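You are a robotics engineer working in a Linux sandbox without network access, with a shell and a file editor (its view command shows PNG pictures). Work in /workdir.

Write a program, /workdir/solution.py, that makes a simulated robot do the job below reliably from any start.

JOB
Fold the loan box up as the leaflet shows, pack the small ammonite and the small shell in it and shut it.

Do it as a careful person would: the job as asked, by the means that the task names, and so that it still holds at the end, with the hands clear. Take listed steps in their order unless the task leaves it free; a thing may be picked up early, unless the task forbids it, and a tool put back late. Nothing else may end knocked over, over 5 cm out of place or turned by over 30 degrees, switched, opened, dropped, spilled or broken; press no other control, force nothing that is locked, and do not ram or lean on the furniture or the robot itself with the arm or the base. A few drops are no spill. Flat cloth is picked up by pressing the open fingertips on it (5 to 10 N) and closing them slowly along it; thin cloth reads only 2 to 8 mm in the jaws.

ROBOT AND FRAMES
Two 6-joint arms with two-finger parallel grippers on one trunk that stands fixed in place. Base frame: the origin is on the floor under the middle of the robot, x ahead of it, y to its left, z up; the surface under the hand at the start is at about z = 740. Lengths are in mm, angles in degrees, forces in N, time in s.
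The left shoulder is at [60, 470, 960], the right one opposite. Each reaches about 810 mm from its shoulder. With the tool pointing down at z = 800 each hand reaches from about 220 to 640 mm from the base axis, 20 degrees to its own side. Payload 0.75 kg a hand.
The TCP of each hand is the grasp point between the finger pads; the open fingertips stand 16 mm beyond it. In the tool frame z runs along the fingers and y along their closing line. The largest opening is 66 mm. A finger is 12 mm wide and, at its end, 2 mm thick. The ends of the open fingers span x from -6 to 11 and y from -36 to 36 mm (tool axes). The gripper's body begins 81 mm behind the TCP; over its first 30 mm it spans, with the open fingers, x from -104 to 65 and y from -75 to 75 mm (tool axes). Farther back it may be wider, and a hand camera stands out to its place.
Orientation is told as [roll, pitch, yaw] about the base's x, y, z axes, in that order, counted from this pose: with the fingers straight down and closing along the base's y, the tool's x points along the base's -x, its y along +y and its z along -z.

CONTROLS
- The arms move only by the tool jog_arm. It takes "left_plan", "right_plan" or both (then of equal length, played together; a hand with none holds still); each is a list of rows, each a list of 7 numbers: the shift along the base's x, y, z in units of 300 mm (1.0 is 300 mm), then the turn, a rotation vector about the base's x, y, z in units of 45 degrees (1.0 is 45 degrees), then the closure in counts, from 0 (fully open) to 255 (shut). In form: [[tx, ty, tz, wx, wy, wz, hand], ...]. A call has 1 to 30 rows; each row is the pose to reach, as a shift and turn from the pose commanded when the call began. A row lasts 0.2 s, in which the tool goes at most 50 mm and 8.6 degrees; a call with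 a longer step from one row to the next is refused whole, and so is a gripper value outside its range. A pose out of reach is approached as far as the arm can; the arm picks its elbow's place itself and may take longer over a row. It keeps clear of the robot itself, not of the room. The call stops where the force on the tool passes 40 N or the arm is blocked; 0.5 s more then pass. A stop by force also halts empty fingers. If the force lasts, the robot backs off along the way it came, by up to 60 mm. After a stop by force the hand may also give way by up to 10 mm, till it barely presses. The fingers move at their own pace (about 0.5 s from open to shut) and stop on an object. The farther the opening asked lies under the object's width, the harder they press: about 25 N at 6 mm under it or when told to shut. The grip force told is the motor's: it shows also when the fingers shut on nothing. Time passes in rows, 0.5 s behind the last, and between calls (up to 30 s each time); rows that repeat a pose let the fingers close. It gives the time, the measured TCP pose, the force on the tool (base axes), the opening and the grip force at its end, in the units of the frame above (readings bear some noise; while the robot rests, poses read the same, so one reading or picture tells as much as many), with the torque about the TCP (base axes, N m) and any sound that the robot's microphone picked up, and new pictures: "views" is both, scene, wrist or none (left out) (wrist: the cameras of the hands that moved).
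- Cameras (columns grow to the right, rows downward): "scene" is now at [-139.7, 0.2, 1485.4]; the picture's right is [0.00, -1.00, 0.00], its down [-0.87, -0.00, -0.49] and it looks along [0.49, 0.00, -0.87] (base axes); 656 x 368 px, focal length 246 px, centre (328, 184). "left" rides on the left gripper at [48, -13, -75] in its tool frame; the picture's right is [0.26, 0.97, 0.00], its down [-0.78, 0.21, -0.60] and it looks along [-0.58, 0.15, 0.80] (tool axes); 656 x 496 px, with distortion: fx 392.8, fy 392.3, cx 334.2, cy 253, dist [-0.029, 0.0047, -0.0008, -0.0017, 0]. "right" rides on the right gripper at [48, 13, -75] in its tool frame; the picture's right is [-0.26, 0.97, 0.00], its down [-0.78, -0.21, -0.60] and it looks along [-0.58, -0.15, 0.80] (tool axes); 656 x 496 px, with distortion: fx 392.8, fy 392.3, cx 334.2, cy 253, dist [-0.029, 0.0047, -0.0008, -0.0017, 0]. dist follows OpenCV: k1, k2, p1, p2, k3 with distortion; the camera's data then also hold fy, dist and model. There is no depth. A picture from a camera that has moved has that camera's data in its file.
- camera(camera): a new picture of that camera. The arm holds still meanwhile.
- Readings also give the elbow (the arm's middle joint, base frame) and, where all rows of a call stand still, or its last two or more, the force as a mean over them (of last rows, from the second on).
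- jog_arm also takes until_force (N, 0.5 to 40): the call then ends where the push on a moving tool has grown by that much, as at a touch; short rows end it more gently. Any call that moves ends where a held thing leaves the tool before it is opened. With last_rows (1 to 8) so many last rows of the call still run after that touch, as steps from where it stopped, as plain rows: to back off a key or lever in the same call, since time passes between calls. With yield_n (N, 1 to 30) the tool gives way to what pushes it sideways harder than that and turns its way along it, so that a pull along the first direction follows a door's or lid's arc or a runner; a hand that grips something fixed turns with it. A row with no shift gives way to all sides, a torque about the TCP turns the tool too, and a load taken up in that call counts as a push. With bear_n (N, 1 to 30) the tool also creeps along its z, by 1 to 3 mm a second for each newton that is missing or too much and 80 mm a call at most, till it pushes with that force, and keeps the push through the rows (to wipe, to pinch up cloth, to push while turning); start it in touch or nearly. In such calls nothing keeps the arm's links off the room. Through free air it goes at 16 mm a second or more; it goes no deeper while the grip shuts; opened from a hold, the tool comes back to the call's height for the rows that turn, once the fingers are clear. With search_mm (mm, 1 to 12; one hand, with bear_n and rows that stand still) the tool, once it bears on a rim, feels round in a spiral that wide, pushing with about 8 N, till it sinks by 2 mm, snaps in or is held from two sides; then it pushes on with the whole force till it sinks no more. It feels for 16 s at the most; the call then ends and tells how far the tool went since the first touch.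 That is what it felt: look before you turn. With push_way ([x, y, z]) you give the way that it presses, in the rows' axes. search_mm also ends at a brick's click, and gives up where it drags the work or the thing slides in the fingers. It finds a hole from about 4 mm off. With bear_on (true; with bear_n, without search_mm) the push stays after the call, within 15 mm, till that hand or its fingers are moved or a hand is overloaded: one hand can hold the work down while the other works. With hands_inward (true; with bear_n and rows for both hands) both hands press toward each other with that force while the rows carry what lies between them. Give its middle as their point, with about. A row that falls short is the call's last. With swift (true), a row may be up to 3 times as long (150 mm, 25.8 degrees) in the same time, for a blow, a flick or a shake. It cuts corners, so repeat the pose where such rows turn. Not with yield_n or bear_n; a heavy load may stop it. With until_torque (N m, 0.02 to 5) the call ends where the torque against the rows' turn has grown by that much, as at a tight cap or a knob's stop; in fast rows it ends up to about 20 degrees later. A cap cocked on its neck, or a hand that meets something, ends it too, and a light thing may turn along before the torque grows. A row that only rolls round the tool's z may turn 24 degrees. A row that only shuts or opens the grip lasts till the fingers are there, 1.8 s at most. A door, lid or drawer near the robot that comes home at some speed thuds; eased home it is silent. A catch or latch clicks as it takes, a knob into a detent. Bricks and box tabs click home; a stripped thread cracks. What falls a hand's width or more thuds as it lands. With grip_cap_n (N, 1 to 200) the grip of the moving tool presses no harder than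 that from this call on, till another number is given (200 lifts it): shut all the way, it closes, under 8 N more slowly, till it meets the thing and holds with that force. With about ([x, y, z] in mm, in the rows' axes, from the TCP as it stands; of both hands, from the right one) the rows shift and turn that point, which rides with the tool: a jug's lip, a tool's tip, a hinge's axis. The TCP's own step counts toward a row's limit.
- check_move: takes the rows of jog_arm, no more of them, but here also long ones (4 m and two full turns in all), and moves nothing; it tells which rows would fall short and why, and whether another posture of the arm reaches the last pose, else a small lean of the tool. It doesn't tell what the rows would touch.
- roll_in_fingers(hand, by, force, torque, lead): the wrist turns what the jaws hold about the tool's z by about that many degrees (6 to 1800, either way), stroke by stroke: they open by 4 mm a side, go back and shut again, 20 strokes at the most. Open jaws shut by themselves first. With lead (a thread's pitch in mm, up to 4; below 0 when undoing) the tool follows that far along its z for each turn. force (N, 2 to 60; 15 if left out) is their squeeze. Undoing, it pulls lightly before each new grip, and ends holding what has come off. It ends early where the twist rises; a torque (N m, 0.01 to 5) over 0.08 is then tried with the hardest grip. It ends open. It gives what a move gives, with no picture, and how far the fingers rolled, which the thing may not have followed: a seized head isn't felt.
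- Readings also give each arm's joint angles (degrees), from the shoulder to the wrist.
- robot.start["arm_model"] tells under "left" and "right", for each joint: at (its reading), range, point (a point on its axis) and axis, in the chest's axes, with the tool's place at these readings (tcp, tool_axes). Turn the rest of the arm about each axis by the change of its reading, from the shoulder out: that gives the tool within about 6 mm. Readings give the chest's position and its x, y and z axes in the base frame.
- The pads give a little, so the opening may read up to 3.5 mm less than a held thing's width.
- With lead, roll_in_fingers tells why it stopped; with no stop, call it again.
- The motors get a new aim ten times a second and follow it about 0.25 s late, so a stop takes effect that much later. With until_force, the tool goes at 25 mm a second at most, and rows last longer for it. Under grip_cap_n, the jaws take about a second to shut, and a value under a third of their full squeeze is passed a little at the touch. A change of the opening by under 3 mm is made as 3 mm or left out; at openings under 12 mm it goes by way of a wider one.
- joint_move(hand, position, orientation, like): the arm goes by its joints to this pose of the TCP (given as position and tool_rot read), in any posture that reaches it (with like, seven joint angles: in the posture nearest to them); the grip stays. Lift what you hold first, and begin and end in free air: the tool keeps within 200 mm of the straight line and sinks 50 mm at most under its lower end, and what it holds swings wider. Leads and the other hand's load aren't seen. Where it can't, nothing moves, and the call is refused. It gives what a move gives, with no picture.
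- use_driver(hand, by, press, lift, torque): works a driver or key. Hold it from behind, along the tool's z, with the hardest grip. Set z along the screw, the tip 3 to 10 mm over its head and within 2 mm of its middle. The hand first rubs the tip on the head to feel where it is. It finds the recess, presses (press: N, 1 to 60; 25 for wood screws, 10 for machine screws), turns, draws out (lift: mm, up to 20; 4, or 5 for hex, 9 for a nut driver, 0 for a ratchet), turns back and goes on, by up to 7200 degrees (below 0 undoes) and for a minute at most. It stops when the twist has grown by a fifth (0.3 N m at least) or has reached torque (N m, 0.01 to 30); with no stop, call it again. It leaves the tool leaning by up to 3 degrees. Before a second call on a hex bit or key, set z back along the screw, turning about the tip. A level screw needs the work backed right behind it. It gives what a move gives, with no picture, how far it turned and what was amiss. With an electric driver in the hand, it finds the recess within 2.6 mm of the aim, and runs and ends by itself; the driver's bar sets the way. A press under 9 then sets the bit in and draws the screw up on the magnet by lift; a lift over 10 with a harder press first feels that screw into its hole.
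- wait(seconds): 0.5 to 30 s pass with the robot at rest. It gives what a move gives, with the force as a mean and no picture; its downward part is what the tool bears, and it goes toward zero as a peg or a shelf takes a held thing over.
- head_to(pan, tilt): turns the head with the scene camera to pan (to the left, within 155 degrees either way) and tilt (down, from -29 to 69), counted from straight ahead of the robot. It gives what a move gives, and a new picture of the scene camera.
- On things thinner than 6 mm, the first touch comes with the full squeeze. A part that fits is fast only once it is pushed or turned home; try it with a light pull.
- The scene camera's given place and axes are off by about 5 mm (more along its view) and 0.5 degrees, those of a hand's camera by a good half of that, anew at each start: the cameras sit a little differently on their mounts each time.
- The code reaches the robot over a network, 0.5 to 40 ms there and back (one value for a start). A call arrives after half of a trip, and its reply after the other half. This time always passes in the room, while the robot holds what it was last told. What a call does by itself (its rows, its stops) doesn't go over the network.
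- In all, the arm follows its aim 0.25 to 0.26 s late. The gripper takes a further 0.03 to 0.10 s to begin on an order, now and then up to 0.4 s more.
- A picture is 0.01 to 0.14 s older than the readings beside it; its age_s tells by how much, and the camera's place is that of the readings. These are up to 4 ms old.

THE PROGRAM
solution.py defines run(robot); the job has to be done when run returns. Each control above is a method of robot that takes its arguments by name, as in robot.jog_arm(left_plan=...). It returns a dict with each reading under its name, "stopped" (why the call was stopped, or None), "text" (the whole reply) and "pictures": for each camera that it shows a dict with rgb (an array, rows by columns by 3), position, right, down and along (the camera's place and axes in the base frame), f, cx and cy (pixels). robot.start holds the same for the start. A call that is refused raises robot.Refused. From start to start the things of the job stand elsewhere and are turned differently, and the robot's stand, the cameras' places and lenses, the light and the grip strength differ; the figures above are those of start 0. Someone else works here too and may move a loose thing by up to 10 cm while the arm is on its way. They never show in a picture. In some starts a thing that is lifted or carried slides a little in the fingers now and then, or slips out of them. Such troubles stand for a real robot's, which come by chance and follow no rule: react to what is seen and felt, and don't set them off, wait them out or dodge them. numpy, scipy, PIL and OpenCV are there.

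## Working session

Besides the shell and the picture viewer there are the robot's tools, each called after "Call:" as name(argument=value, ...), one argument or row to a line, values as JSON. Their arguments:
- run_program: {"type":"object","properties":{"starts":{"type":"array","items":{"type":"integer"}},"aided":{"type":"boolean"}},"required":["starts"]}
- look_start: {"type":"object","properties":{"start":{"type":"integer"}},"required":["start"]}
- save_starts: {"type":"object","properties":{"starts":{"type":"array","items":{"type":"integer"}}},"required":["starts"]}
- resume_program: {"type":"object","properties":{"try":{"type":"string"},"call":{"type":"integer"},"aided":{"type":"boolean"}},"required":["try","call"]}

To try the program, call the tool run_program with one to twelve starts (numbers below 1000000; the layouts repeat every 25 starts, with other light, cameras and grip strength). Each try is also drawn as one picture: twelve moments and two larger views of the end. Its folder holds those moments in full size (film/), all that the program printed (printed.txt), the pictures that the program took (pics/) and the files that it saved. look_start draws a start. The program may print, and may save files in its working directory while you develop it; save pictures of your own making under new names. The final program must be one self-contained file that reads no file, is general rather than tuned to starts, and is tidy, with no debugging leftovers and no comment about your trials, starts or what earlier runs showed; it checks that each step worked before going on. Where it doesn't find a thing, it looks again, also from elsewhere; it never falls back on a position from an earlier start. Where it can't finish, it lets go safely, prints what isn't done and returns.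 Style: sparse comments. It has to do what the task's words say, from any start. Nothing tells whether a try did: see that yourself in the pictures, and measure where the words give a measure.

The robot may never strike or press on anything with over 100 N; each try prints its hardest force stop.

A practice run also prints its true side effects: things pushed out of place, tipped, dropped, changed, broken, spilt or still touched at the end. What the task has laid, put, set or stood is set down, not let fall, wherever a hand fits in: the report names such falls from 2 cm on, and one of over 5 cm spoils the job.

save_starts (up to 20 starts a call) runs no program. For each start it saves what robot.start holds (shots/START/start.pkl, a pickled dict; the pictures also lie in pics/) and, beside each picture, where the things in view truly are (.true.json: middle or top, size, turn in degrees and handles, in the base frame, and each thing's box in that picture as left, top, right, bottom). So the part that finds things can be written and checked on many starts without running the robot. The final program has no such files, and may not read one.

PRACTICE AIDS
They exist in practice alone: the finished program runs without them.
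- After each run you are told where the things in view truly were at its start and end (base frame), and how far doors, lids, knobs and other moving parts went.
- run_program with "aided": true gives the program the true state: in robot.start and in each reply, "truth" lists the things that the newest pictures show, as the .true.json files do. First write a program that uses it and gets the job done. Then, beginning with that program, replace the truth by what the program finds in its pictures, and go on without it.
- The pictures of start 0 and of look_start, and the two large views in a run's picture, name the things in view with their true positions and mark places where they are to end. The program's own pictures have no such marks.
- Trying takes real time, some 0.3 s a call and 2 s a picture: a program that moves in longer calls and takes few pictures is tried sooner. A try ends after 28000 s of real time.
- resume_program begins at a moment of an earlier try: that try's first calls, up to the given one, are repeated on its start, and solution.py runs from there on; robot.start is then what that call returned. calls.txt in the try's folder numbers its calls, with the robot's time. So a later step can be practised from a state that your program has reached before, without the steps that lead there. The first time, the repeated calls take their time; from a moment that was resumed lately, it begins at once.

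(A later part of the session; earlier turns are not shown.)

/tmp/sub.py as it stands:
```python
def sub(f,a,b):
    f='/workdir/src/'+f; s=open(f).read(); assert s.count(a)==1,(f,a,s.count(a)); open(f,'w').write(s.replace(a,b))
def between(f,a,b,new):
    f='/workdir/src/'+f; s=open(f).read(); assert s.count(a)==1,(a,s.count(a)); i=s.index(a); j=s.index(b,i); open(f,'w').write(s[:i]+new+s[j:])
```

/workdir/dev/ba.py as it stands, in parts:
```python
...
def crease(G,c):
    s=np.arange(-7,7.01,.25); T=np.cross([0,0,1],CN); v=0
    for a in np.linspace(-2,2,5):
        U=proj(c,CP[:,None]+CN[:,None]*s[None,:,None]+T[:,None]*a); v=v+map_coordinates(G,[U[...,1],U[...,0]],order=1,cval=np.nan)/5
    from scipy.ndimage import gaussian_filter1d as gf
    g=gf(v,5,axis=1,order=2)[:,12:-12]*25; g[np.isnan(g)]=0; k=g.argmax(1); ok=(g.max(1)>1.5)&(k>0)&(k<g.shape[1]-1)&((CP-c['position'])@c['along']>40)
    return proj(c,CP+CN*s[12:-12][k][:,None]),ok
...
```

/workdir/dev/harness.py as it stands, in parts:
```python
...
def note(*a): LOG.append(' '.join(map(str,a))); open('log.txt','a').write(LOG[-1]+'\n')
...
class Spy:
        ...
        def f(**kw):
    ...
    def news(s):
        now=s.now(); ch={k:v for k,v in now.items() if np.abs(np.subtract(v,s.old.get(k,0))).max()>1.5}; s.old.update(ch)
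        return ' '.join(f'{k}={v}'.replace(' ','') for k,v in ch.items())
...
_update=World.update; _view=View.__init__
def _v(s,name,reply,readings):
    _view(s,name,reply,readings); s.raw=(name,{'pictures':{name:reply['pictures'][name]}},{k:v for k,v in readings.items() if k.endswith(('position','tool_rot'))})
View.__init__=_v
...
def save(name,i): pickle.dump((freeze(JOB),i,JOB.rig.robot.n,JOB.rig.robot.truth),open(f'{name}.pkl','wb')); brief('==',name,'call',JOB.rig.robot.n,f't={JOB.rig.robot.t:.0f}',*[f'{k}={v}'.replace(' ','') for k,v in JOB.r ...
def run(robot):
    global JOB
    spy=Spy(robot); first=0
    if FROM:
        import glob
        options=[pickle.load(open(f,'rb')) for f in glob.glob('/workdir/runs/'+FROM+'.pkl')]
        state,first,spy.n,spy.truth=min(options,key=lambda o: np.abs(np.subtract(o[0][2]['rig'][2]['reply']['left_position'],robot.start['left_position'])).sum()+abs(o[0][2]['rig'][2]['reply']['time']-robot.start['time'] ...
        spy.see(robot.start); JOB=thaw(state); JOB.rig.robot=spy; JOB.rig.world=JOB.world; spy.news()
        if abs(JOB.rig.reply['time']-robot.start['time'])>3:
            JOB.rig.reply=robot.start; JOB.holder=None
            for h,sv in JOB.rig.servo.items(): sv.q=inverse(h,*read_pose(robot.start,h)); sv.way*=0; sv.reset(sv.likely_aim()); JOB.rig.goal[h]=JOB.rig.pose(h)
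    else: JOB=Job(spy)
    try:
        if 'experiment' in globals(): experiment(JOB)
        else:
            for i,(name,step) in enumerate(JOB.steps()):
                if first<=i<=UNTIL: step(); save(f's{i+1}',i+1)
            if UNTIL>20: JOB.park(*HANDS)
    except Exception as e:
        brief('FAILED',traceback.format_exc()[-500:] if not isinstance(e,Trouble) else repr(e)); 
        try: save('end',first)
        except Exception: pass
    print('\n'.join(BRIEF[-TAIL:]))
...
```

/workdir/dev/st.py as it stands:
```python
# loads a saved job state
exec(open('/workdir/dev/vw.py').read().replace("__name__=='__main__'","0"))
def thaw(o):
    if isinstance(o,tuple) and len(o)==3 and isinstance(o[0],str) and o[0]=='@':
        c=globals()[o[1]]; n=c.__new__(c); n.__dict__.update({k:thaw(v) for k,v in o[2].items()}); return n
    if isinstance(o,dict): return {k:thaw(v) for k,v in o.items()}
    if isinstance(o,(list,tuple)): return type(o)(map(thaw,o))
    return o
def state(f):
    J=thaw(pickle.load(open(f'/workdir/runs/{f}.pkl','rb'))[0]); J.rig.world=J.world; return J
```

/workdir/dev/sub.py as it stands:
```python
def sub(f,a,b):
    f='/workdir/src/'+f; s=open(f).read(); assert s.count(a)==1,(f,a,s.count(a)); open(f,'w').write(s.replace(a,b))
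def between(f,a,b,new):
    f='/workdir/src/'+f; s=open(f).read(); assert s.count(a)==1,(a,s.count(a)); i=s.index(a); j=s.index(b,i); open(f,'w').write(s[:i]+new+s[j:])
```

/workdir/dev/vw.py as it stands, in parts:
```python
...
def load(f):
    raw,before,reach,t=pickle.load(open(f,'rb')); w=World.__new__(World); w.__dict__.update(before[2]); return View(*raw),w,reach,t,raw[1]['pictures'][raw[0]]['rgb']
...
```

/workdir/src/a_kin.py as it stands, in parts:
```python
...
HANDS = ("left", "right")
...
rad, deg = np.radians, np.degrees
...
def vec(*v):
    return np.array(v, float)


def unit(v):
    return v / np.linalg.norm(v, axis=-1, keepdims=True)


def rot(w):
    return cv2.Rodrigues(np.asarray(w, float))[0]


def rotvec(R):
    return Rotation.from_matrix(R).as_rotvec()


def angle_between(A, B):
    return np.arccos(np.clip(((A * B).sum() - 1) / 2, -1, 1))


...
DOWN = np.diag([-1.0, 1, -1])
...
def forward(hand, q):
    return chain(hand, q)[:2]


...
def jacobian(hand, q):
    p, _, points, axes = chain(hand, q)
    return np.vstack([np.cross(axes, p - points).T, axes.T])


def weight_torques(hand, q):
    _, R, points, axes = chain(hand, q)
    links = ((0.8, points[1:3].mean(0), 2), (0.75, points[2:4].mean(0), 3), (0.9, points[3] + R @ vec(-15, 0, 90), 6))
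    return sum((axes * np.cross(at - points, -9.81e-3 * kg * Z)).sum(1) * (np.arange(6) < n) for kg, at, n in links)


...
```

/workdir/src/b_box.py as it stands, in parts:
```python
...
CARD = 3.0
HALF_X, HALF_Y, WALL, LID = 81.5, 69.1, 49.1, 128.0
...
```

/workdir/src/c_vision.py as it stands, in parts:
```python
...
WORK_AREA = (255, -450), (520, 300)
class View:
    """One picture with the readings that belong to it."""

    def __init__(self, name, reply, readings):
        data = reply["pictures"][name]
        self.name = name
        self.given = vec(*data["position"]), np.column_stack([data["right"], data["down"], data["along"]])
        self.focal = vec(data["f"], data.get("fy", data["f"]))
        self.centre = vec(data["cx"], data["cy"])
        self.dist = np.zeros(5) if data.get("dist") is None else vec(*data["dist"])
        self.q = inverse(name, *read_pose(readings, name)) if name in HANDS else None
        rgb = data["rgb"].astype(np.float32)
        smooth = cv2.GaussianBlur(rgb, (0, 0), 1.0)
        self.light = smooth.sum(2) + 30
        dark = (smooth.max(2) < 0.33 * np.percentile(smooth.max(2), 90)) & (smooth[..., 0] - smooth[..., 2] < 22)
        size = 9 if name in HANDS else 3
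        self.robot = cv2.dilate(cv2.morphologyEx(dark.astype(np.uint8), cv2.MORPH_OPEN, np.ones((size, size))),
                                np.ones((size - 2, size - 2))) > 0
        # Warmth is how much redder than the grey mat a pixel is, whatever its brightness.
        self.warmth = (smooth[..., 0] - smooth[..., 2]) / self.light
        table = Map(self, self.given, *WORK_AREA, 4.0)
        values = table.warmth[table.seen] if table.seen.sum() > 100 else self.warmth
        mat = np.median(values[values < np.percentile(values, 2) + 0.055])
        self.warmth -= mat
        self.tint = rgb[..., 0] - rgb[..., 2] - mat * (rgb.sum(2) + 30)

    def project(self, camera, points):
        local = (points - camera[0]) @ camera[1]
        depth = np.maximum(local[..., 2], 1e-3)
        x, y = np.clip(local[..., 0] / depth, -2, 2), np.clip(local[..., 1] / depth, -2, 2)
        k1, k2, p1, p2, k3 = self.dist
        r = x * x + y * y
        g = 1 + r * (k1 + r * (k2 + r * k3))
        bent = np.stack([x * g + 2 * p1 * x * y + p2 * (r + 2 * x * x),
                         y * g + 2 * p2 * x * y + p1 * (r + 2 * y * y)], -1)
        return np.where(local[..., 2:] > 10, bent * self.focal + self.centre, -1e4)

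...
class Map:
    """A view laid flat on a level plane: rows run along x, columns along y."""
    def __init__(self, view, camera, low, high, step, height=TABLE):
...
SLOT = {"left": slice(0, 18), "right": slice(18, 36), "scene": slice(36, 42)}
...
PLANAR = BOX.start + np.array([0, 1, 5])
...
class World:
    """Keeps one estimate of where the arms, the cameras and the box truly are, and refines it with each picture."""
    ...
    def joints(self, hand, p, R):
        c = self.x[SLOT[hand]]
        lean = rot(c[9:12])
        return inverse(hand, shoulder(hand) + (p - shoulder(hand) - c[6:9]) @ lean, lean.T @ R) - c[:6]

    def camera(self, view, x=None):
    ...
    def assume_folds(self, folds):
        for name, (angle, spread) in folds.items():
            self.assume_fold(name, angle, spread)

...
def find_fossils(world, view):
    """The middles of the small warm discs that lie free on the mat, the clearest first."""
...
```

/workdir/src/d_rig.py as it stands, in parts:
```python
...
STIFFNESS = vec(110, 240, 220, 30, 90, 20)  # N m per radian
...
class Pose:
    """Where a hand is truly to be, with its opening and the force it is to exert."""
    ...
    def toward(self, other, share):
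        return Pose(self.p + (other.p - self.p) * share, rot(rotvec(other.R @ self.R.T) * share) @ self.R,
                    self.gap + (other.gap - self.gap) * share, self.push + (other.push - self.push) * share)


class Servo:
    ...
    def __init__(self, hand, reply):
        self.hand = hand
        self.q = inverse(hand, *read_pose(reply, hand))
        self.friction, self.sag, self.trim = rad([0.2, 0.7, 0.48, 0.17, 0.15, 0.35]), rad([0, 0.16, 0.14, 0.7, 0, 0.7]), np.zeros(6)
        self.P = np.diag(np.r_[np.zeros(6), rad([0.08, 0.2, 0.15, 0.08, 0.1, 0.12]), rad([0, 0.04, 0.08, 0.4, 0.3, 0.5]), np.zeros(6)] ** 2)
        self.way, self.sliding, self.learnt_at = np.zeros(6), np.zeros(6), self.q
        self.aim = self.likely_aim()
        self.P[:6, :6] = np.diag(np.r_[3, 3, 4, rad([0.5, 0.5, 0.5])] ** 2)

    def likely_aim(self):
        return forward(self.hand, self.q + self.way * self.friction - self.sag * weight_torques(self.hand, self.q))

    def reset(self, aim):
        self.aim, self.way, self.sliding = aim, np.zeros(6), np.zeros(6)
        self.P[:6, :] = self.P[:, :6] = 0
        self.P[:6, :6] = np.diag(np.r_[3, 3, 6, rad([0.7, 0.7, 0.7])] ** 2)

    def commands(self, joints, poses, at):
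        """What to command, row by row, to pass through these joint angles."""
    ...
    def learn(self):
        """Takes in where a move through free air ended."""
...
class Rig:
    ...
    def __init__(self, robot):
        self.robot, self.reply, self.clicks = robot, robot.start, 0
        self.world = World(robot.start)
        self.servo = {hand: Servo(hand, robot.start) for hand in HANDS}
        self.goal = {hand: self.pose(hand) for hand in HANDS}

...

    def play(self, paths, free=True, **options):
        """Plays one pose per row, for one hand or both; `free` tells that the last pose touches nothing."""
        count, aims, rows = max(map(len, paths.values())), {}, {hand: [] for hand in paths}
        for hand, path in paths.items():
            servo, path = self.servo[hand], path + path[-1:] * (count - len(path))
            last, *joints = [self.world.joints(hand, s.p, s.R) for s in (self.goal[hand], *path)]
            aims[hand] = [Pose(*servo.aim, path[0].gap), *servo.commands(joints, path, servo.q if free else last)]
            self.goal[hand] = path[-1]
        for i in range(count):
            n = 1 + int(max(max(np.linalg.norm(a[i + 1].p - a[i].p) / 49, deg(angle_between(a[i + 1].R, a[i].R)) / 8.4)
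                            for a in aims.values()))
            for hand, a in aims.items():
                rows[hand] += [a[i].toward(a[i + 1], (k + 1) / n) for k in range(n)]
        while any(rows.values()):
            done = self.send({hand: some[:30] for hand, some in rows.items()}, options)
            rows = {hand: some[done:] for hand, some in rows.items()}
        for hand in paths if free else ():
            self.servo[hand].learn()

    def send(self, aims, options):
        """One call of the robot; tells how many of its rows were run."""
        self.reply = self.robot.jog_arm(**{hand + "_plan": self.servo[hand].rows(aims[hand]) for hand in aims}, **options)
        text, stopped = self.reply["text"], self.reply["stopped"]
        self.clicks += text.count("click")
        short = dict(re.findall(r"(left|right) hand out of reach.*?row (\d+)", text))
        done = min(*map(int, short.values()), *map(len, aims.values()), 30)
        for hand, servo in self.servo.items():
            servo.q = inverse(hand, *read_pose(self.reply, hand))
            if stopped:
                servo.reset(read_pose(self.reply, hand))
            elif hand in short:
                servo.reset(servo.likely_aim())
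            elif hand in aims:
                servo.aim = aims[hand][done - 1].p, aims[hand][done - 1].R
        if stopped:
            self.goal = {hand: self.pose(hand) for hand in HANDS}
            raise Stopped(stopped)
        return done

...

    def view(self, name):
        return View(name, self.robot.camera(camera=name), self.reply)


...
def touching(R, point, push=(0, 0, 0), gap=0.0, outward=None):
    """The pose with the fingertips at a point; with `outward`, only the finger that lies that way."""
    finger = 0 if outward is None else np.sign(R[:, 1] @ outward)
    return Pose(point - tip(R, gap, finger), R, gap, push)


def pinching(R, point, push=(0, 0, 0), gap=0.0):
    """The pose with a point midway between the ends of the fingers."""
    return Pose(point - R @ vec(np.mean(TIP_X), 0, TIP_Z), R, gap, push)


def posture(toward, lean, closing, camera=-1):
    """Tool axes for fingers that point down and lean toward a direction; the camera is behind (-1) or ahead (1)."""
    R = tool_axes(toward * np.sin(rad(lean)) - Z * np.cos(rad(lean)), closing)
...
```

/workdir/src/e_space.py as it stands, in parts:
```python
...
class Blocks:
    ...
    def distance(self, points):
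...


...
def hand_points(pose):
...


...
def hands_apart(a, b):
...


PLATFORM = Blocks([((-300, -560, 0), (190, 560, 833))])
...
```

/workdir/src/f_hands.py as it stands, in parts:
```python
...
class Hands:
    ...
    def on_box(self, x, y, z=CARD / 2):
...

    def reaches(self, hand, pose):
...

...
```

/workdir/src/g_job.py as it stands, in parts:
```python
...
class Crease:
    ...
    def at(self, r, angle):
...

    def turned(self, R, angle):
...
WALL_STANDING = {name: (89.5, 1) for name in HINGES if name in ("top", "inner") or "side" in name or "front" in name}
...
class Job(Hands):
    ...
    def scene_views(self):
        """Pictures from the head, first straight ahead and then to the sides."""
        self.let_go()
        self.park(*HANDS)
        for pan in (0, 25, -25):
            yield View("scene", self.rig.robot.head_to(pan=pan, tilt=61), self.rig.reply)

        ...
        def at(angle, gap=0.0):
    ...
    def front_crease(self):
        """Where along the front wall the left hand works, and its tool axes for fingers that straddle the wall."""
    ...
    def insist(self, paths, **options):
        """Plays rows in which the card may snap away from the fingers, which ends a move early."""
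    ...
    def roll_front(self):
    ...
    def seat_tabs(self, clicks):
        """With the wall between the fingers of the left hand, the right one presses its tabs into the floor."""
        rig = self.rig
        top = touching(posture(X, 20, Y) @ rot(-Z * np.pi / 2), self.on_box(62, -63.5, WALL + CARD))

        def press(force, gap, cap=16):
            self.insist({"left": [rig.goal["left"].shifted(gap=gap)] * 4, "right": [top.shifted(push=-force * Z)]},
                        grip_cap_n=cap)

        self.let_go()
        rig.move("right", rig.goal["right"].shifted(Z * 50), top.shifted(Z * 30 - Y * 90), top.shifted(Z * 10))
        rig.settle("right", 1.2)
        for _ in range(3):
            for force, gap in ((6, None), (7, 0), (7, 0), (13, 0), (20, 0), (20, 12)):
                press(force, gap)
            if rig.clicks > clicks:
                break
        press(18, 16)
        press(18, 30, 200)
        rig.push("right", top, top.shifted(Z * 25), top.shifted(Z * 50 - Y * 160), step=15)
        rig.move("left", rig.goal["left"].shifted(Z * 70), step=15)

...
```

```bash
cd /workdir && cat > /tmp/t3.py <<'E'
exec(open('/workdir/dev/st.py').read())
J=state('057_start15/s6'); w=J.world; w.x[PLANAR]=345,5,np.pi
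w.assume_folds(WALL_STANDING); crease,R=J.front_crease()
L=pinching(R,crease.at(10,90)-crease.out*3.4,gap=20)
res=[]
for px in (62,50):
 for head in range(0,121,15):
  for lean in (10,15,20,25,30):
    for spin in range(-180,180,15):
        h=rot(Z*rad(head))@X; Rr=posture(h,lean,np.cross(Z,h))@rot(Z*rad(spin)); p=touching(Rr,J.on_box(px,-63.5,WALL+CARD))
        if not J.reaches('right',p): continue
        q=w.joints('right',p.p,p.R); a=Pose(*forward('right',q+jacobian('right',q)[:3].T@(-26*Z)/1000/STIFFNESS),0)
        res.append((min(hands_apart(L,p),PLATFORM.distance(hand_points(a))),hands_apart(L,p),PLATFORM.distance(hand_points(a)),px,head,lean,spin))
for r in [r for r in res if r[3:]==(62,0,20,-90)]: print('now',np.round(r))
for lean in (10,15,20,25,30):
    for r in sorted([r for r in res if r[5]==lean],reverse=True)[:3]: print(np.round(r))
E
python3 /tmp/t3.py; head -50 runs/057_start3/log.txt | grep -n "shell=\|ammonite=" | cut -c1-100
```

```text
now [-24.  33. -24.  62.   0.  20. -90.]
[  17.   17.   17.   62.   15.   10. -165.]
[  15.   18.   15.   62.    0.   10. -180.]
[  15.   15.   19.   62.   30.   10. -150.]
[  12.   12.   13.   62.   60.   15. -105.]
[  12.   12.   15.   62.   60.   15. -120.]
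[  12.   12.   12.   62.   60.   15. -135.]
[ 11.  11.  11.  62.  90.  20. 105.]
[  10.   10.   11.   50.   60.   20. -105.]
[  10.   10.   13.   62.   75.   20. -105.]
[ 11.  11.  12.  62.  75.  25. -90.]
[ 10.  11.  10.  62.  90.  25. 105.]
[ 10.  10.  14.  50.  75.  25. -90.]
[ 9.  9. 16. 62. 90. 30. 90.]
[  8.   8.   8.  62.  90.  30. 105.]
[  8.  14.   8.  62.  75.  30. -90.]
1:  1 travel box=(355,-44,139) ammonite=(650,-152,751) shell=(574,100,751) 
29:  71 set_aside shell=(565,236,776) 
30:  72 set_down shell=(564,232,761)  l tip[  23.1 -346.4   13.6] e[-0.2  1.2  1.4] F[ 0.1 -1.1  0.5
31:  73 set_down shell=(563,233,751)  l tip[  25.3 -346.     3.9] e[1.7 1.6 0.7] F[5.6 0.5 5.5] g44.
```

```bash
cd /workdir && cat >> /tmp/t3.py <<'E'
print()
for r in sorted(res,key=lambda r:-min(r[1]-20,r[2]))[:8]: print(np.round(r))
E
python3 /tmp/t3.py | tail -8; sed -n 17,28p runs/057_start3/log.txt | cut -c1-100; sed -n 38,66p runs/057_start3/calls.txt | cut -c1-60 | tr '\n' ';'; ls runs/057_start3/pics | tr '\n' ' '
```

```text
[   5.   23.    5.   62.    0.   15. -180.]
[   3.   23.    3.   62.    0.   15. -165.]
[   7.   21.    7.   62.   15.   15. -165.]
[   4.   21.    4.   62.   15.   15. -150.]
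[   1.   22.    1.   62.   15.   15. -180.]
[ -0.  23.  -0.  62.   0.  15. 165.]
[   3.   19.    3.   62.   30.   15. -165.]
[   4.   19.    4.   62.   45.   20. -120.]
== s1 call 35 t=83
  38 travel   l tip[ -52.3 -250.4   71.2] e[ 3.4 -0.5 -1.4] F[5.  0.1 0.6] g66.1
  42 travel   l tip[ -51.5 -251.2   67.7] e[ 4.  -1.5 -4.9] F[ 4.5  0.7 -0.9] g66.1
  46 travel   l tip[ -52.5 -250.9   69.6] e[ 3.2 -0.9 -3. ] F[ 3.2 -0.  -0.1] g66.1
  50 travel   l tip[ -54.5 -248.9   70.3] e[ 1.2  1.1 -2.3] F[ 4.7  0.4 -0.4] g66.1
  54 travel   l tip[ -53.4 -248.2   70.7] e[ 2.1  1.5 -1.9] F[5.3 0.1 0.4] g66.1
  58 travel   l tip[ -53.8 -250.3   68.9] e[ 1.8 -0.5 -3.7] F[ 4.7  0.5 -0.2] g66.1
  62 travel   l tip[ -53.9 -252.    68. ] e[ 1.9 -2.  -4.6] F[ 4.5 -0.   0.2] g66.1
  66 travel   l tip[ -51.  -248.2   70.4] e[ 4.7  1.5 -2.2] F[ 5.   0.4 -0.1] g66.1
  68 pick   l tip[ -62.4 -253.    33.9] e[ 0.5 -1.3  0.4] F[5.5 0.1 0.6] g66.1
  69 pick   l tip[ -70.  -253.9    3.9] e[-0.8 -1.6 -0.3] F[5.4 0.2 1.7] g66.1
  70 pick   l tip[ -71.7 -254.2    4.3] e[-2.4 -2.   0.1] F[-1.5 -0.1  0.7] g44.6
38 88.1 s jog_arm;39 88.1 s camera;40 91.4 s jog_arm;41 92.4 s head_to;42 95.7 s jog_arm;43 95.7 s camera;44 99.0 s jog_arm;45 100.0 s head_to;46 103.3 s jog_arm;47 103.3 s camera;48 106.5 s jog_arm;49 107.6 s head_to;50 111.0 s jog_arm;51 111.0 s camera;52 114.2 s jog_arm;53 115.3 s head_to;54 118.6 s jog_arm;55 118.6 s camera;56 121.8 s jog_arm;57 122.9 s head_to;58 126.2 s jog_arm;59 126.2 s camera;60 129.4 s jog_arm;61 130.5 s head_to;62 133.8 s jog_arm;63 133.8 s camera;64 137.1 s jog_arm;65 138.1 s head_to;66 141.4 s jog_arm;000_left.json 000_left.png 000_right.json 000_right.png 000_scene.json 000_scene.png 003_scene.json 003_scene.png 006_left.json 006_left.png 008_left.json 008_left.png 011_left.json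 011_left.png 014_left.json 014_left.png 016_left.json 016_left.png 019_left.json 019_left.png 021_left.json 021_left.png 027_right.json 027_right.png 029_right.json 029_right.png 032_right.json 032_right.png 034_right.json 034_right.png 038_right.json 038_right.png 041_right.json 041_right.png 043_right.json 043_right.png 046_scene.json 046_scene.png 047_scene.json 047_scene.png 049_left.json 049_left.png 052_scene.json 052_scene.png 054_left.json 054_left.png 057_scene.json 057_scene.png 059_left.json 059_left.png 062_scene.json 062_scene.png 064_left.json 064_left.png 067_scene.json 067_scene.png 069_left.json 069_left.png 072_scene.json 072_scene.png 074_left.json 074_left.png 077_scene.json 077_scene.png 079_left.json 079_left.png 081_scene.json 081_scene.png 083_left.json 083_left.png 
```

```bash
cd /workdir && python3 -c "
import cv2,numpy as np
cv2.imwrite('m.png',np.hstack([cv2.imread('runs/057_start3/pics/%s_left.png'%n) for n in ('049','083')]))"; cat runs/057_start3/pics/049_left.json
```

```text
{"position": [499.9, 134.1, 893.3], "right": [0.369, 0.9279, -0.0532], "down": [0.6236, -0.2047, 0.7545], "along": [0.6892, -0.3116, -0.6542], "f": 392.8, "cx": 334.2, "cy": 253.0, "fy": 392.3, "dist": [-0.029, 0.0047, -0.0008, -0.0017, 0], "model": "radial", "age_s": 0.034}
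```

View /workdir/m.png

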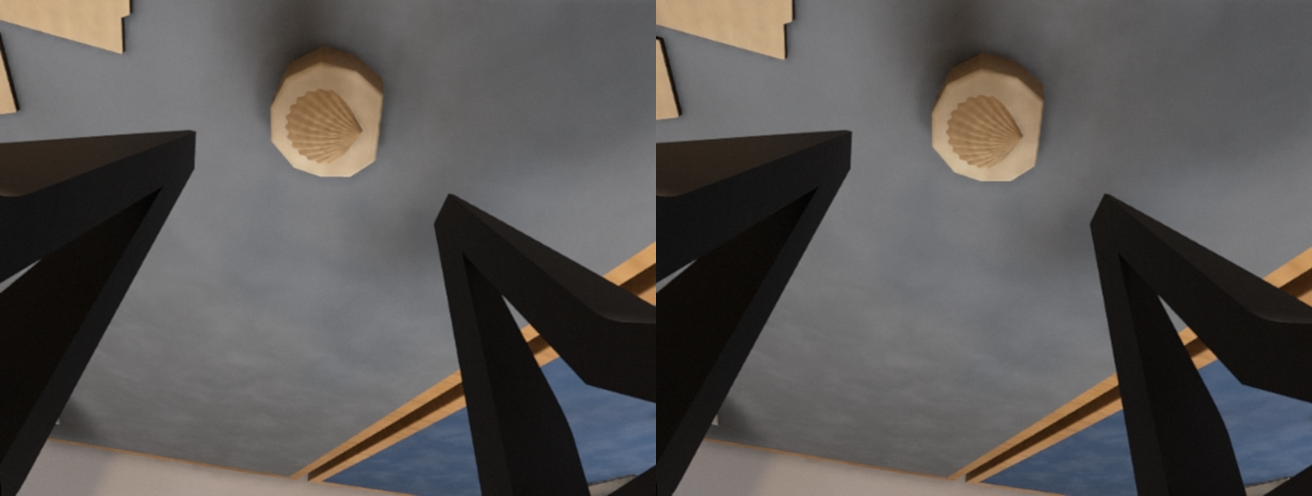

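```bash
cd /workdir && cat >> dev/st.py <<'E'
def picture(w,f):
    d=json.load(open(f'/workdir/runs/{f}.json')); name=f.split('_')[-1]; d['rgb']=cv2.imread(f'/workdir/runs/{f}.png')[...,::-1]; r={}
    if name in HANDS:
        R=rot(rotvec(np.column_stack([d['right'],d['down'],d['along']])))@w.mount[name][1].T; p=vec(*d['position'])-R@w.mount[name][0]
        r={name+'_position':p,name+'_tool_rot':Rotation.from_matrix(R@DOWN).as_euler('xyz',degrees=True)}
    return View(name,{'pictures':{name:d}},r)
E
cat > /tmp/t4.py <<'E'
exec(open('/workdir/dev/st.py').read())
J=state('057_start3/s1'); w=J.world
for n in ('049','083'):
    v=picture(w,f'057_start3/pics/{n}_left'); print(find_fossils(w,v))
    t=Map(v,v.given,*WORK_AREA,4.0); print(t.seen.sum(),np.percentile(t.warmth[t.seen],(2,10,50,90)).round(3),np.percentile(v.warmth,(2,10,50,90)).round(3),v.warmth[250,330])
E
python3 /tmp/t4.py
```

```text
[]
91 [0.12 0.12 0.17 0.26] [-0.    0.11  0.13  0.23] 0.11881971
[array([567.38, 102.4 , 751.5 ])]
109 [-0.   -0.    0.09  0.13] [-0.12 -0.01  0.01  0.1 ] -0.003050296
```

```bash
cd /workdir && cat > /tmp/t5.py <<'E'
exec(open('/workdir/dev/st.py').read())
for s in (9,15,19,3):
  w=state(f'057_start{s}/s1').world
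  for name in ('left','right','scene'):
    out=[]
    for f in sorted(glob.glob(f'/workdir/runs/057_start{s}/pics/*_{name}.json'))[:44]:
        v=picture(w,f[len('/workdir/runs/'):-5]); rgb=cv2.GaussianBlur(cv2.imread(f[:-4]+'png')[...,::-1].astype(np.float32),(0,0),1)
        out.append(int(1000*((rgb[5,5,0]-rgb[5,5,2])/v.light[5,5]-v.warmth[5,5])))
    print(s,name,*out)
E
python3 /tmp/t5.py; grep " NO " runs/057_start1[59]/log.txt | cut -c1-80 | head -24
```

```text
9 left 0 -2 11 -2 1 -2 -3 4 3 3 2 0 0 0 0 0 0 0 0 -1 -2 -2 -1 -1 -1 -2 -1 -2 0 0 0 -1 0 1 0 0 2 -1 0 0
9 right -10 -8 -6 -12 -15 -11 -11 -8 0 -13 -13 -14 -8 -11 -13 -12 -13 -9 -11 -14 -15 -8 -11 -4 -13 -13 -13 -13 -5 -6 -4 0 -5 -5 -12 -12 -12 -13 -11 -11
9 scene -11 -11 -11 -11 -11 -11 -11 -12 -12 -12 -12
15 left 19 50 21 27 22 19 20 33 21 23 18 25 26 24 22 32 19 22 22 22 21 21 22
15 right -3 0 0 0 0 -3 0 1 0 -1 -3 -2 0 -1 -3 -5 -2 0 -3 -4 5 8 -1 0 -6 -5 -5 -5
15 scene 36 36 36 36 36 36
19 left -2 8 3 26 5 4 -4 -6 3 -1 -8 7 3 2 1 -9 1 -3 -3 -3 -4 -4 -3
19 right 4 5 3 4 5 4 12 5 3 -1 -1 0 2 0 1 -6 4 19 -2 -3 14 14 3 7 0 -1 -1 -1 -1
19 scene 12 9 9 9 9 9
3 left -2 -5 -2 -7 -3 -12 8 -5 -125 -125 -126 -126 -125 -126 -125 -4
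3 right 1 7 -8 -4 -1 -6 -8 -10
3 scene 0 -4 -4 -4 -4 -4 -4 -4 -4 -4 -4
runs/057_start15/log.txt: see6 l 60 NO 0 0 0 
runs/057_start15/log.txt: see6 l 30 NO 64 145 1 
runs/057_start15/log.txt: see6 l 130 NO 0 0 0 
runs/057_start15/log.txt: see6 l 50 NO 41 200 11 
runs/057_start15/log.txt: see72 r 30 NO 131 262 43 
runs/057_start15/log.txt: see99 l 60 NO 94 169 1 
runs/057_start15/log.txt: see99 l 30 NO 93 169 0 
runs/057_start15/log.txt: see99 l 130 NO 93 169 0 
runs/057_start15/log.txt: see99 l 50 NO 96 170 0 
runs/057_start15/log.txt: see101 l 60 NO 115 199 1 
runs/057_start15/log.txt: see101 l 30 NO 115 199 1 
runs/057_start15/log.txt: see101 l 130 NO 25 223 6 
runs/057_start15/log.txt: see101 l 50 NO 116 199 0 
runs/057_start19/log.txt: see108 l 60 NO 109 193 3 
runs/057_start19/log.txt: see108 l 30 NO 108 193 0 
runs/057_start19/log.txt: see108 l 130 NO 0 0 0 
runs/057_start19/log.txt: see108 l 50 NO 108 193 0 
runs/057_start19/log.txt: see114 l 60 NO 86 144 1 
runs/057_start19/log.txt: see114 l 30 NO 86 144 0 
runs/057_start19/log.txt: see114 l 130 NO 0 0 0 
runs/057_start19/log.txt: see114 l 50 NO 86 144 0 
```

```bash
cd /workdir && python3 - <<'E'
exec(open('/workdir/dev/sub.py').read())
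G='g_job.py'
sub('c_vision.py','''    def __init__(self, name, reply, readings):''','''    def __init__(self, name, reply, readings, grey=0.0):''')
sub('c_vision.py','''"""One picture with the readings that belong to it."""''','''"""One picture with the readings that belong to it; `grey` is the mat's colour as this camera last showed it."""''')
between('c_vision.py','''        values = table.warmth[table.seen] if''','''    def project(''','''        values = table.warmth[table.seen & (table.warmth > grey - 0.06)]
        self.grey = np.median(values[values < np.percentile(values, 2) + 0.055]) if len(values) > 150 else grey
        self.warmth -= self.grey
        self.tint = rgb[..., 0] - rgb[..., 2] - self.grey * (rgb.sum(2) + 30)

''')
sub('d_rig.py','''    def view(self, name):
        return View(name, self.robot.camera(camera=name), self.reply)
''','''    def view(self, name, reply=None):
        view = View(name, reply or self.robot.camera(camera=name), self.reply, np.median(self.greys[name] or 0.0))
        self.greys[name].append(view.grey)
        return view
''')
sub('d_rig.py','''        self.world = World(robot.start)
''','''        self.world = World(robot.start)
        self.greys = {camera: [] for camera in SLOT}
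''')
sub(G,'''View("scene", self.rig.robot.head_to(pan=pan, tilt=61), self.rig.reply)''','''self.rig.view("scene", self.rig.robot.head_to(pan=pan, tilt=61))''')
# re-sync with load, lazy subdivision
sub('d_rig.py','''        self.aim = self.likely_aim()
''','''        self.aim = self.likely_aim(reply)
''')
between('d_rig.py','''    def likely_aim(self):''','''    def reset(''','''    def likely_aim(self, reply):
        """The command under which the arm stands where it does and bears the load that it reads."""
        J = jacobian(self.hand, self.q)
        load = J[:3].T @ reply[self.hand + "_contact_force"] / 1000 + J[3:].T @ reply[self.hand + "_ft_torque"]
        return forward(self.hand, self.q - load / STIFFNESS - self.sag * weight_torques(self.hand, self.q))

''')
sub('d_rig.py','servo.likely_aim())','servo.likely_aim(self.reply))')
between('d_rig.py','''    def play(self, paths''','''    def send(''','''    def play(self, paths, free=True, **options):
        """Plays one pose per row, for one hand or both; `free` tells that the last pose touches nothing."""
        count, aims = max(map(len, paths.values())), {}
        for hand, path in paths.items():
            servo, path = self.servo[hand], path + path[-1:] * (count - len(path))
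            last, *joints = [self.world.joints(hand, s.p, s.R) for s in (self.goal[hand], *path)]
            aims[hand] = servo.commands(joints, path, servo.q if free else last)
            self.goal[hand] = path[-1]
        while any(aims.values()):
            aims = self.short_rows(aims)
            done = self.send({hand: some[:30] for hand, some in aims.items()}, options)
            aims = {hand: some[done:] for hand, some in aims.items()}
        for hand in paths if free else ():
            self.servo[hand].learn()

    def short_rows(self, aims):
        """Divides the steps that are too long for one row."""
        rows, last = {hand: [] for hand in aims}, [Pose(*self.servo[hand].aim, aims[hand][0].gap) for hand in aims]
        for row in zip(*aims.values()):
            n = 1 + int(max(max(np.linalg.norm(b.p - a.p) / 49, deg(angle_between(a.R, b.R)) / 8.4)
                            for a, b in zip(last, row)))
            for hand, a, b in zip(aims, last, row):
                rows[hand] += [a.toward(b, (k + 1) / n) for k in range(n)]
            last = row
        return rows

''')
sub(G,'''touching(posture(X, 20, Y) @ rot(-Z * np.pi / 2), self''','''touching(posture(unit(X + Y), 20, Y - X) @ rot(-Z * rad(120)), self''')
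s=open('/workdir/dev/harness.py').read()
s=s.replace("def _v(s,name,reply,readings):\n    _view(s,name,reply,readings);","def _v(s,name,reply,readings,grey=0.0):\n    _view(s,name,reply,readings,grey);").replace("'tool_rot'))})","'tool_rot'))},grey)").replace("sv.likely_aim()","sv.likely_aim(robot.start)")
s=s.replace("JOB.rig.world=JOB.world; spy.news()","JOB.rig.world=JOB.world; spy.news(); JOB.rig.__dict__.setdefault('greys',{c:[] for c in SLOT})")
open('/workdir/dev/harness.py','w').write(s)
E
grep -n "see\|== s6" runs/057_start1[57]/log.txt | tail -3 | cut -c1-80; grep -h "== s6" runs/057_start*/log.txt
cat > dev/e63.py <<'E'
def experiment(J):
    rig=J.rig; w=J.world
    def sync(tag):
        for h in HANDS: note('     sync',tag,h[0],rig.servo[h].likely_aim(rig.reply)[0]-rig.servo[h].aim[0],round(deg(angle_between(rig.servo[h].likely_aim(rig.reply)[1],rig.servo[h].aim[1])),1))
    sync('start')
    J.roll_front(); sync('rolled'); save('rolled',6)
    crease,R=J.front_crease()
    def grip(gap,z,tilt=0,down=2,n=4,cap=16):
        J.insist({"left":[touching(crease.turned(R,-tilt),crease.at(z,89)+crease.out*CARD/2,-down*Z,gap,crease.out)]*n},grip_cap_n=cap)
    note('wiggle only')
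    for t in (0,4,8,4,0): grip(9,8,t)
E
dev/mk.sh 'TRACE={"insist","seat_tabs"}; TAIL=1; FINE=True; FROM="057_start17/s6"' e63
```

```text
runs/057_start17/log.txt:208: see312 l 30 ok 225 226 3 box[2.8 8.2] 0.3 front=50
runs/057_start17/log.txt:210: see317 l 30 ok 197 208 0 box[2.9 8.7] 0.2 inner=68
runs/057_start17/log.txt:234:    r=getattr(s.r,name)(**kw); s.n+=1; s.see(r); s.
== s6 call 239 t=547
== s6 call 268 t=604
== s6 call 262 t=589
== s6 call 260 t=575
== s6 call 299 t=626
== s6 call 270 t=612
== s6 call 275 t=611
```

Call:
resume_program(
  try="057_start17",
  call=260,
  aided=true,
)

```text
start 17: the program ran to its end; ended at 628 s after 28 calls; force stops 0; side effects: loan box is still touched; loan box front is still touched; loan box inner is still touched; picture: runs/058_start17/film.png
truly, at the start (base frame, mm): loan box middle [324.0, -149.0, 741.0], turned -164.0 degrees; small ammonite middle [446.0, 137.0, 751.0], turned 57.0 degrees; loan box inside top [325.0, -151.0, 743.0], turned -164.0 degrees; small shell middle [458.0, 223.0, 751.0], turned -159.0 degrees; loan box inner wall middle [283.0, -6.0, 741.0], turned to 0.0 degrees (shut 90.0, open 0.0); loan box wall top middle [291.0, -32.0, 741.0], turned to -0.0 degrees (shut 90.0, open 0.0); loan box front wall middle [299.0, -59.0, 741.0], turned to -0.0 degrees (shut 90.0, open 0.0); loan box left front ear middle [400.0, -29.0, 741.0], turned to -0.0 degrees (shut 90.0, open 0.0); loan box back wall middle [350.0, -239.0, 741.0], turned to -0.0 degrees (shut 90.0, open 0.0); loan box right side middle [222.0, -178.0, 741.0], turned to -0.0 degrees (shut 90.0, open 0.0); loan box left side middle [426.0, -120.0, 741.0], turned to -0.0 degrees (shut 90.0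, open 0.0); loan box right back ear middle [247.0, -268.0, 741.0], turned to 0.0 degrees (shut 90.0, open 0.0); loan box left back ear middle [451.0, -210.0, 741.0], turned to 0.0 degrees (shut 90.0, open 0.0); loan box lid middle [374.0, -325.0, 741.0], turned to 0.0 degrees (shut 90.0, open 0.0); loan box right lid wing middle [283.0, -353.0, 741.0], turned to 0.0 degrees (shut 90.0, open 0.0); loan box left lid wing middle [466.0, -301.0, 741.0], turned to 0.0 degrees (shut 90.0, open 0.0)
truly, at the end (base frame, mm): loan box middle [355.0, -4.0, 741.0], turned 178.0 degrees; small ammonite middle [369.0, 266.0, 751.0], turned 58.0 degrees; loan box inside top [354.0, -6.0, 743.0], turned 178.0 degrees; small shell middle [469.0, 262.0, 751.0], turned -161.0 degrees; loan box left front ear middle [409.0, 60.0, 767.0], turned to 89.5 degrees (shut 90.0, open 0.0); loan box back wall middle [351.0, -98.0, 741.0], turned to 0.0 degrees (shut 90.0, open 0.0); loan box inner wall middle [357.0, 55.0, 769.0], turned to 96.3 degrees (shut 90.0, open 0.0); loan box front wall middle [357.0, 65.0, 766.0], turned to 89.0 degrees (shut 90.0, open 0.0); loan box wall top middle [357.0, 62.0, 792.0], turned to 74.5 degrees (shut 90.0, open 0.0); loan box right back ear middle [298.0, -70.0, 766.0], turned to 86.9 degrees (shut 90.0, open 0.0); loan box left back ear middle [407.0, -74.0, 766.0], turned to 85.6 degrees (shut 90.0, open 0.0); loan box left side middle [436.0, -7.0, 766.0], turned to 88.9 degrees (shut 90.0, open 0.0); loan box right side middle [273.0, -2.0, 766.0], turned to 89.0 degrees (shut 90.0, open 0.0); loan box right front ear middle [304.0, 63.0, 767.0], turned to 89.5 degrees (shut 90.0, open 0.0); loan box lid middle [348.0, -187.0, 742.0], turned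 to -0.0 degrees (shut 90.0, open 0.0); loan box left lid wing middle [444.0, -193.0, 742.0], turned to 0.1 degrees (shut 90.0, open 0.0)
truly, parts that move: loan box inner wall turns from 90 (shut) to 0 (open) degrees: 0 at the start, 0 to 96.3 on the way, 96.3 at the end; loan box wall top turns from 90 (shut) to 0 (open) degrees: -0 at the start, -0.1 to 97.7 on the way, 74.5 at the end; loan box front wall turns from 90 (shut) to 0 (open) degrees: -0 at the start, -3.3 to 89.3 on the way, 89 at the end; loan box left front ear turns from 90 (shut) to 0 (open) degrees: -0 at the start, -6 to 148.4 on the way, 89.5 at the end; loan box back wall turns from 90 (shut) to 0 (open) degrees: -0 at the start, -3.7 to 0.2 on the way, 0 at the end; loan box right side turns from 90 (shut) to 0 (open) degrees: -0 at the start, -0 to 141.9 on the way, 89 at the end; loan box left side turns from 90 (shut) to 0 (open) degrees: -0 at the start, -0 to 137.4 on the way, 88.9 at the end; loan box right back ear turns from 90 (shut) to 0 (open) degrees: 0 at the start, -16 to 149.2 on the way, 86.9 at the end
== rolled call 283 t=622
```

```bash
cd /workdir && cat > dev/fr.sh <<'E'
#!/bin/bash
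# short form of a front wall trace
sed 's/stopped in row . (left hand): the held thing left.*/LEFT/; s/ [NF][FB]E=[0-9]*\(~[0-9]*([0-9]*)\)\?//g; s/ [NF]S=[0-9]*//g; s/  */ /g; s/ r tip\[ \?-\?[0-9]\.[0-9]\? [45][0-9].*//; s/insist //; /</s/ \(top\|inner\|front\)=[0-9]*//g; s/ e\[[^]]*\]//g' /workdir/runs/$1/log.txt | cut -c1-170
E
chmod +x dev/fr.sh; dev/fr.sh 058_start17 | grep -v "bend_rim\|travel"
```

```text
 sync start l [-1.5 -3.4 -4.1] 0.9
 sync start r [-1.6 -2.3 -2.7] 1.6
 see271 l 30 ok 242 261 0 box[2. 8.6] 0.5 front=24~0(25) top=53~4(55) inner=14~4(11)
 274 roll_rim front=87 top=52 
 275 front=89 l tip[-46.4 -52. 59.3] F[ 2.5 -4.2 1.6] g51.6
 276 top=56 inner=18 l tip[-46.9 -49.6 52.8] F[ 0.9 -2.3 2.4] g48.8
 277 front=87 top=73 inner=24 l tip[-47. -52.1 44.6] F[ 2.1 -2.8 4. ] g42.8
 278 top=88 inner=26 l tip[-46.9 -53.4 38.1] F[ 1.7 -3.4 3.6] g40.0
 279 top=97 inner=30 l tip[-46.8 -54.5 29.8] F[ 2.4 -3. 4.3] g37.2
 280 front=89 inner=43 l tip[-47.2 -56. 23.1] F[-0.6 0.6 6.3] g30.4
 281 <89.0 97.5 59.1 tab 26.6,2.4 G2.2> l tip[-48. -59.3 15.8] F[-0.1 -0.2 6. ] g24.0
 282 <88.7 89.5 72.7 tab 22.1,1.7 G28.7> l tip[-48. -61. 14.8] F[-2.9 4. 2.9] g19.2
 283 <88.7 88.0 75.0 tab 21.4,1.6 G13.1> l tip[-48. -61.3 14.8] F[-2.6 4.9 3.7] g19.2
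 sync rolled l [-0.4 3.9 -6.5] 1.3
 sync rolled r [-0. -3.7 -2.4] 1.6
== rolled call 283 t=622
wiggle only
 284 <88.7 87.5 75.8 tab 21.1,1.6 G16.2> l tip[-47.9 -61.4 14.7] F[-2.3 4.2 1.6] g19.2
 285 <88.7 79.7 87.6 tab 17.6,1.5 G13.6> l tip[-47.9 -62.4 14.9] F[-4.9 4.8 2.8] g16.4
 286 <89.0 74.8 95.7 tab 14.8,1.4 G15.6> l tip[-48.1 -63.5 15. ] F[-3. 3.7 2.2] g14.4
 287 <89.0 74.8 95.9 tab 14.6,1.4 G15.0> l tip[-47.5 -63.3 15. ] F[ 2.8 -2.6 7. ] g14.0
 288 <89.0 74.5 96.3 tab 14.5,1.4 G15.5> l tip[-47.6 -63.6 14.6] F[ 0.9 -1.1 6.3] g14.4
```

```bash
cd /workdir && dev/fr.sh 057_start9 | grep "^ 34[0-6]"; dev/fr.sh 057_start14 | grep "^ 3\(09\|1[0-5]\)"; dev/fr.sh 057_start18 | tail -32 | head -22 | cut -c1-130
```

```text
 340 <89.0 74.7 95.9 tab 14.7,1.4 G9.5> l tip[-45.4 -63.4 10.7] F[-2.4 4.3 1.1] g15.6
 341 let_go <89.1 74.2 97.4 tab 13.8,1.3 G10.3>
 342 seat_tabs <89.2 73.2 99.2 tab 13.1,1.3 G9.1> r tip[ 62.1 -64.6 62.9] F[1.1 5.1 0.5] g0.0
 343 seat_tabs <89.2 73.0 99.6 tab 12.9,1.3 G9.8> r tip[ 62.6 -63. 60.4] F[-1. -1.4 1.1] g0.0
 344 seat_tabs <89.2 72.8 100.0 tab 12.7,1.3 G9.7> r tip[ 61.8 -64.7 62.6] F[ 1.7 5.2 -0.2] g0.0
 345 seat_tabs <89.3 72.2 101.1 tab 12.2,1.2 G9.5> r tip[ 61.7 -63.5 59. ] F[-3.1 -5.5 -1.2] g0.0
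 346 seat_tabs <89.4 71.6 102.4 tab 11.6,1.2 G9.1> r tip[ 63.2 -61.4 58.8] F[-0.4 -0.6 -1.2] g0.0
 309 <89.1 73.6 97.7 tab 14.0,1.4 G9.8> l tip[-45.2 -63.3 10.1] F[-3.1 2.9 1.1] g15.1
 310 let_go <89.2 73.2 99.3 tab 13.0,1.2 G9.8>
 311 seat_tabs <89.2 72.9 99.8 tab 12.8,1.3 G10.3> r tip[ 62.3 -64.8 62.9] F[1.2 4.1 0.7] g0.2
 312 seat_tabs <89.2 72.9 99.8 tab 12.8,1.3 G9.9> r tip[ 62.8 -65.6 61.8] F[-1.3 -4.2 1.2] g0.2
 313 seat_tabs <89.2 72.8 99.9 tab 12.8,1.3 G9.7> r tip[ 62.3 -63.7 59.2] F[-0.6 -6. -0.9] g0.2
 314 seat_tabs <89.3 72.1 101.4 tab 12.1,1.2 G9.8> r tip[ 60.6 -64.8 64.3] F[ 0.2 1.3 -1.1] g0.2
 315 seat_tabs <89.4 71.5 102.7 tab 11.4,1.2 G9.7> r tip[ 61. -64. 60.5] F[-1.9 -5.8 -0.5] g0.2
 374 box=(357,1,-178) <88.4 76.9 84.4 tab 22.6,3.5 G0.2> l tip[-44.8 -64.4 9.3] F[ 0.1 -0.1 0.4] g24.3
 [375] LEFT
 375 <88.4 78.3 83.2 tab 22.5,3.3 G2.0> l tip[-45.5 -64.1 12.4] F[-0.1 -2.5 -0.2] g23.2
 376 back=2 tilt=2 <88.4 78.3 81.9 tab 23.5,3.7 G3.9> l tip[-47.1 -62.2 13.5] F[ 4. -8.8 0.1] g24.0
 377 box=(360,0,-180) <88.9 77.2 91.6 tab 16.3,1.5 G12.1> l tip[-49.7 -64.3 11.1] F[-2.1 0.8 -2.1] g16.7
 378 <88.9 75.9 93.8 tab 15.5,1.4 G10.7> l tip[-49.8 -64.6 11. ] F[-2.4 1.6 -2.5] g16.2
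 379 let_go box=(362,-4,-180) <89.3 72.4 100.6 tab 12.5,1.3 G10.7>
 380 seat_tabs back=0 box=(362,-6,-180) <89.8 70.3 108.3 tab 7.5,1.0 G11.0> r tip[ 56.9 -61.4 71.9] F[0.9 5.1 0.5] g0.0
 381 seat_tabs <89.8 70.3 108.3 tab 7.5,1.0 G10.6> r tip[ 59.8 -65.4 63.3] F[1.5 5.2 0.1] g0.0
 382 seat_tabs <89.8 70.3 108.3 tab 7.5,1.0 G10.6> r tip[ 59.4 -64.2 63.3] F[-1.7 -2.5 -0.1] g0.0
 383 seat_tabs <89.8 70.3 108.3 tab 7.5,1.0 G11.0> r tip[ 59.6 -64.7 61.4] F[-2.5 -5.8 -1.5] g0.0
 384 seat_tabs <89.8 73.4 106.8 tab 6.2,0.6 G10.8> r tip[ 61.4 -63.3 61.1] F[-1.6 -3.7 -0.8] g0.0
 385 <89.7 75.7 104.5 tab 6.3,0.4 G13.4> l tip[-50.6 -63.8 14.5] F[-1.6 1.1 -3.2] g8.6 r tip[ 63.1 -64.4 52.1] F[-0.3 0.5 9.1] g0.
 386 <89.7 77.1 103.2 tab 6.3,0.2 G13.9> l tip[-50.7 -63.9 14.5] F[-0.8 0.9 -2.6] g8.6 r tip[ 63. -64.8 51.9] F[ 0.8 0.5 10.9] g0.
 387 <89.7 77.6 102.8 tab 6.2,0.2 G13.5> l tip[-50.8 -63.9 14.5] F[-1.1 0.9 -2. ] g8.6 r tip[ 63.2 -65. 51.9] F[ 0.5 -0.1 11. ] g0
 [388] heard: click, click
 388 <89.6 80.2 100.2 tab 6.3,-0.1 G13.4> l tip[-50.8 -63.9 14.5] F[-1.9 1.4 -3.4] g8.6 r tip[ 62.9 -64.2 51.4] F[ 0.5 1.7 16.5] g
 [389] right hand out of reach, approached as far as the arm can: row 1 (row 1: the arm would meet the robot's body; short by 4.0 
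 389 <89.6 80.3 100.1 tab 6.3,-0.1 G13.3> l tip[-50.8 -63.9 14.5] F[-1.4 0.4 -3.8] g8.6 r tip[ 62.8 -64.4 51.4] F[-0.8 -0.5 23.3] 
 [390] right hand out of reach, approached as far as the arm can: row 1 (row 1: the arm would meet the robot's body; short by 43.0
 390 <89.6 80.5 99.9 tab 6.3,-0.1 G13.9> l tip[-50.8 -64. 14.5] F[-0.7 2.1 -3.1] g8.6 r tip[ 62.8 -64.5 51.4] F[ 0.1 -0.4 23.6] g0
FAILED ~~~~~~~~~~~~~~~~~~^^^^^^^^^^^^^^^^^^^^^^^^^^^^^^^^^^^^^^^^^^^^^^^^^^^^^^^^^^^^^^^^^^^^^^^^^^^^^^^^^^^
```

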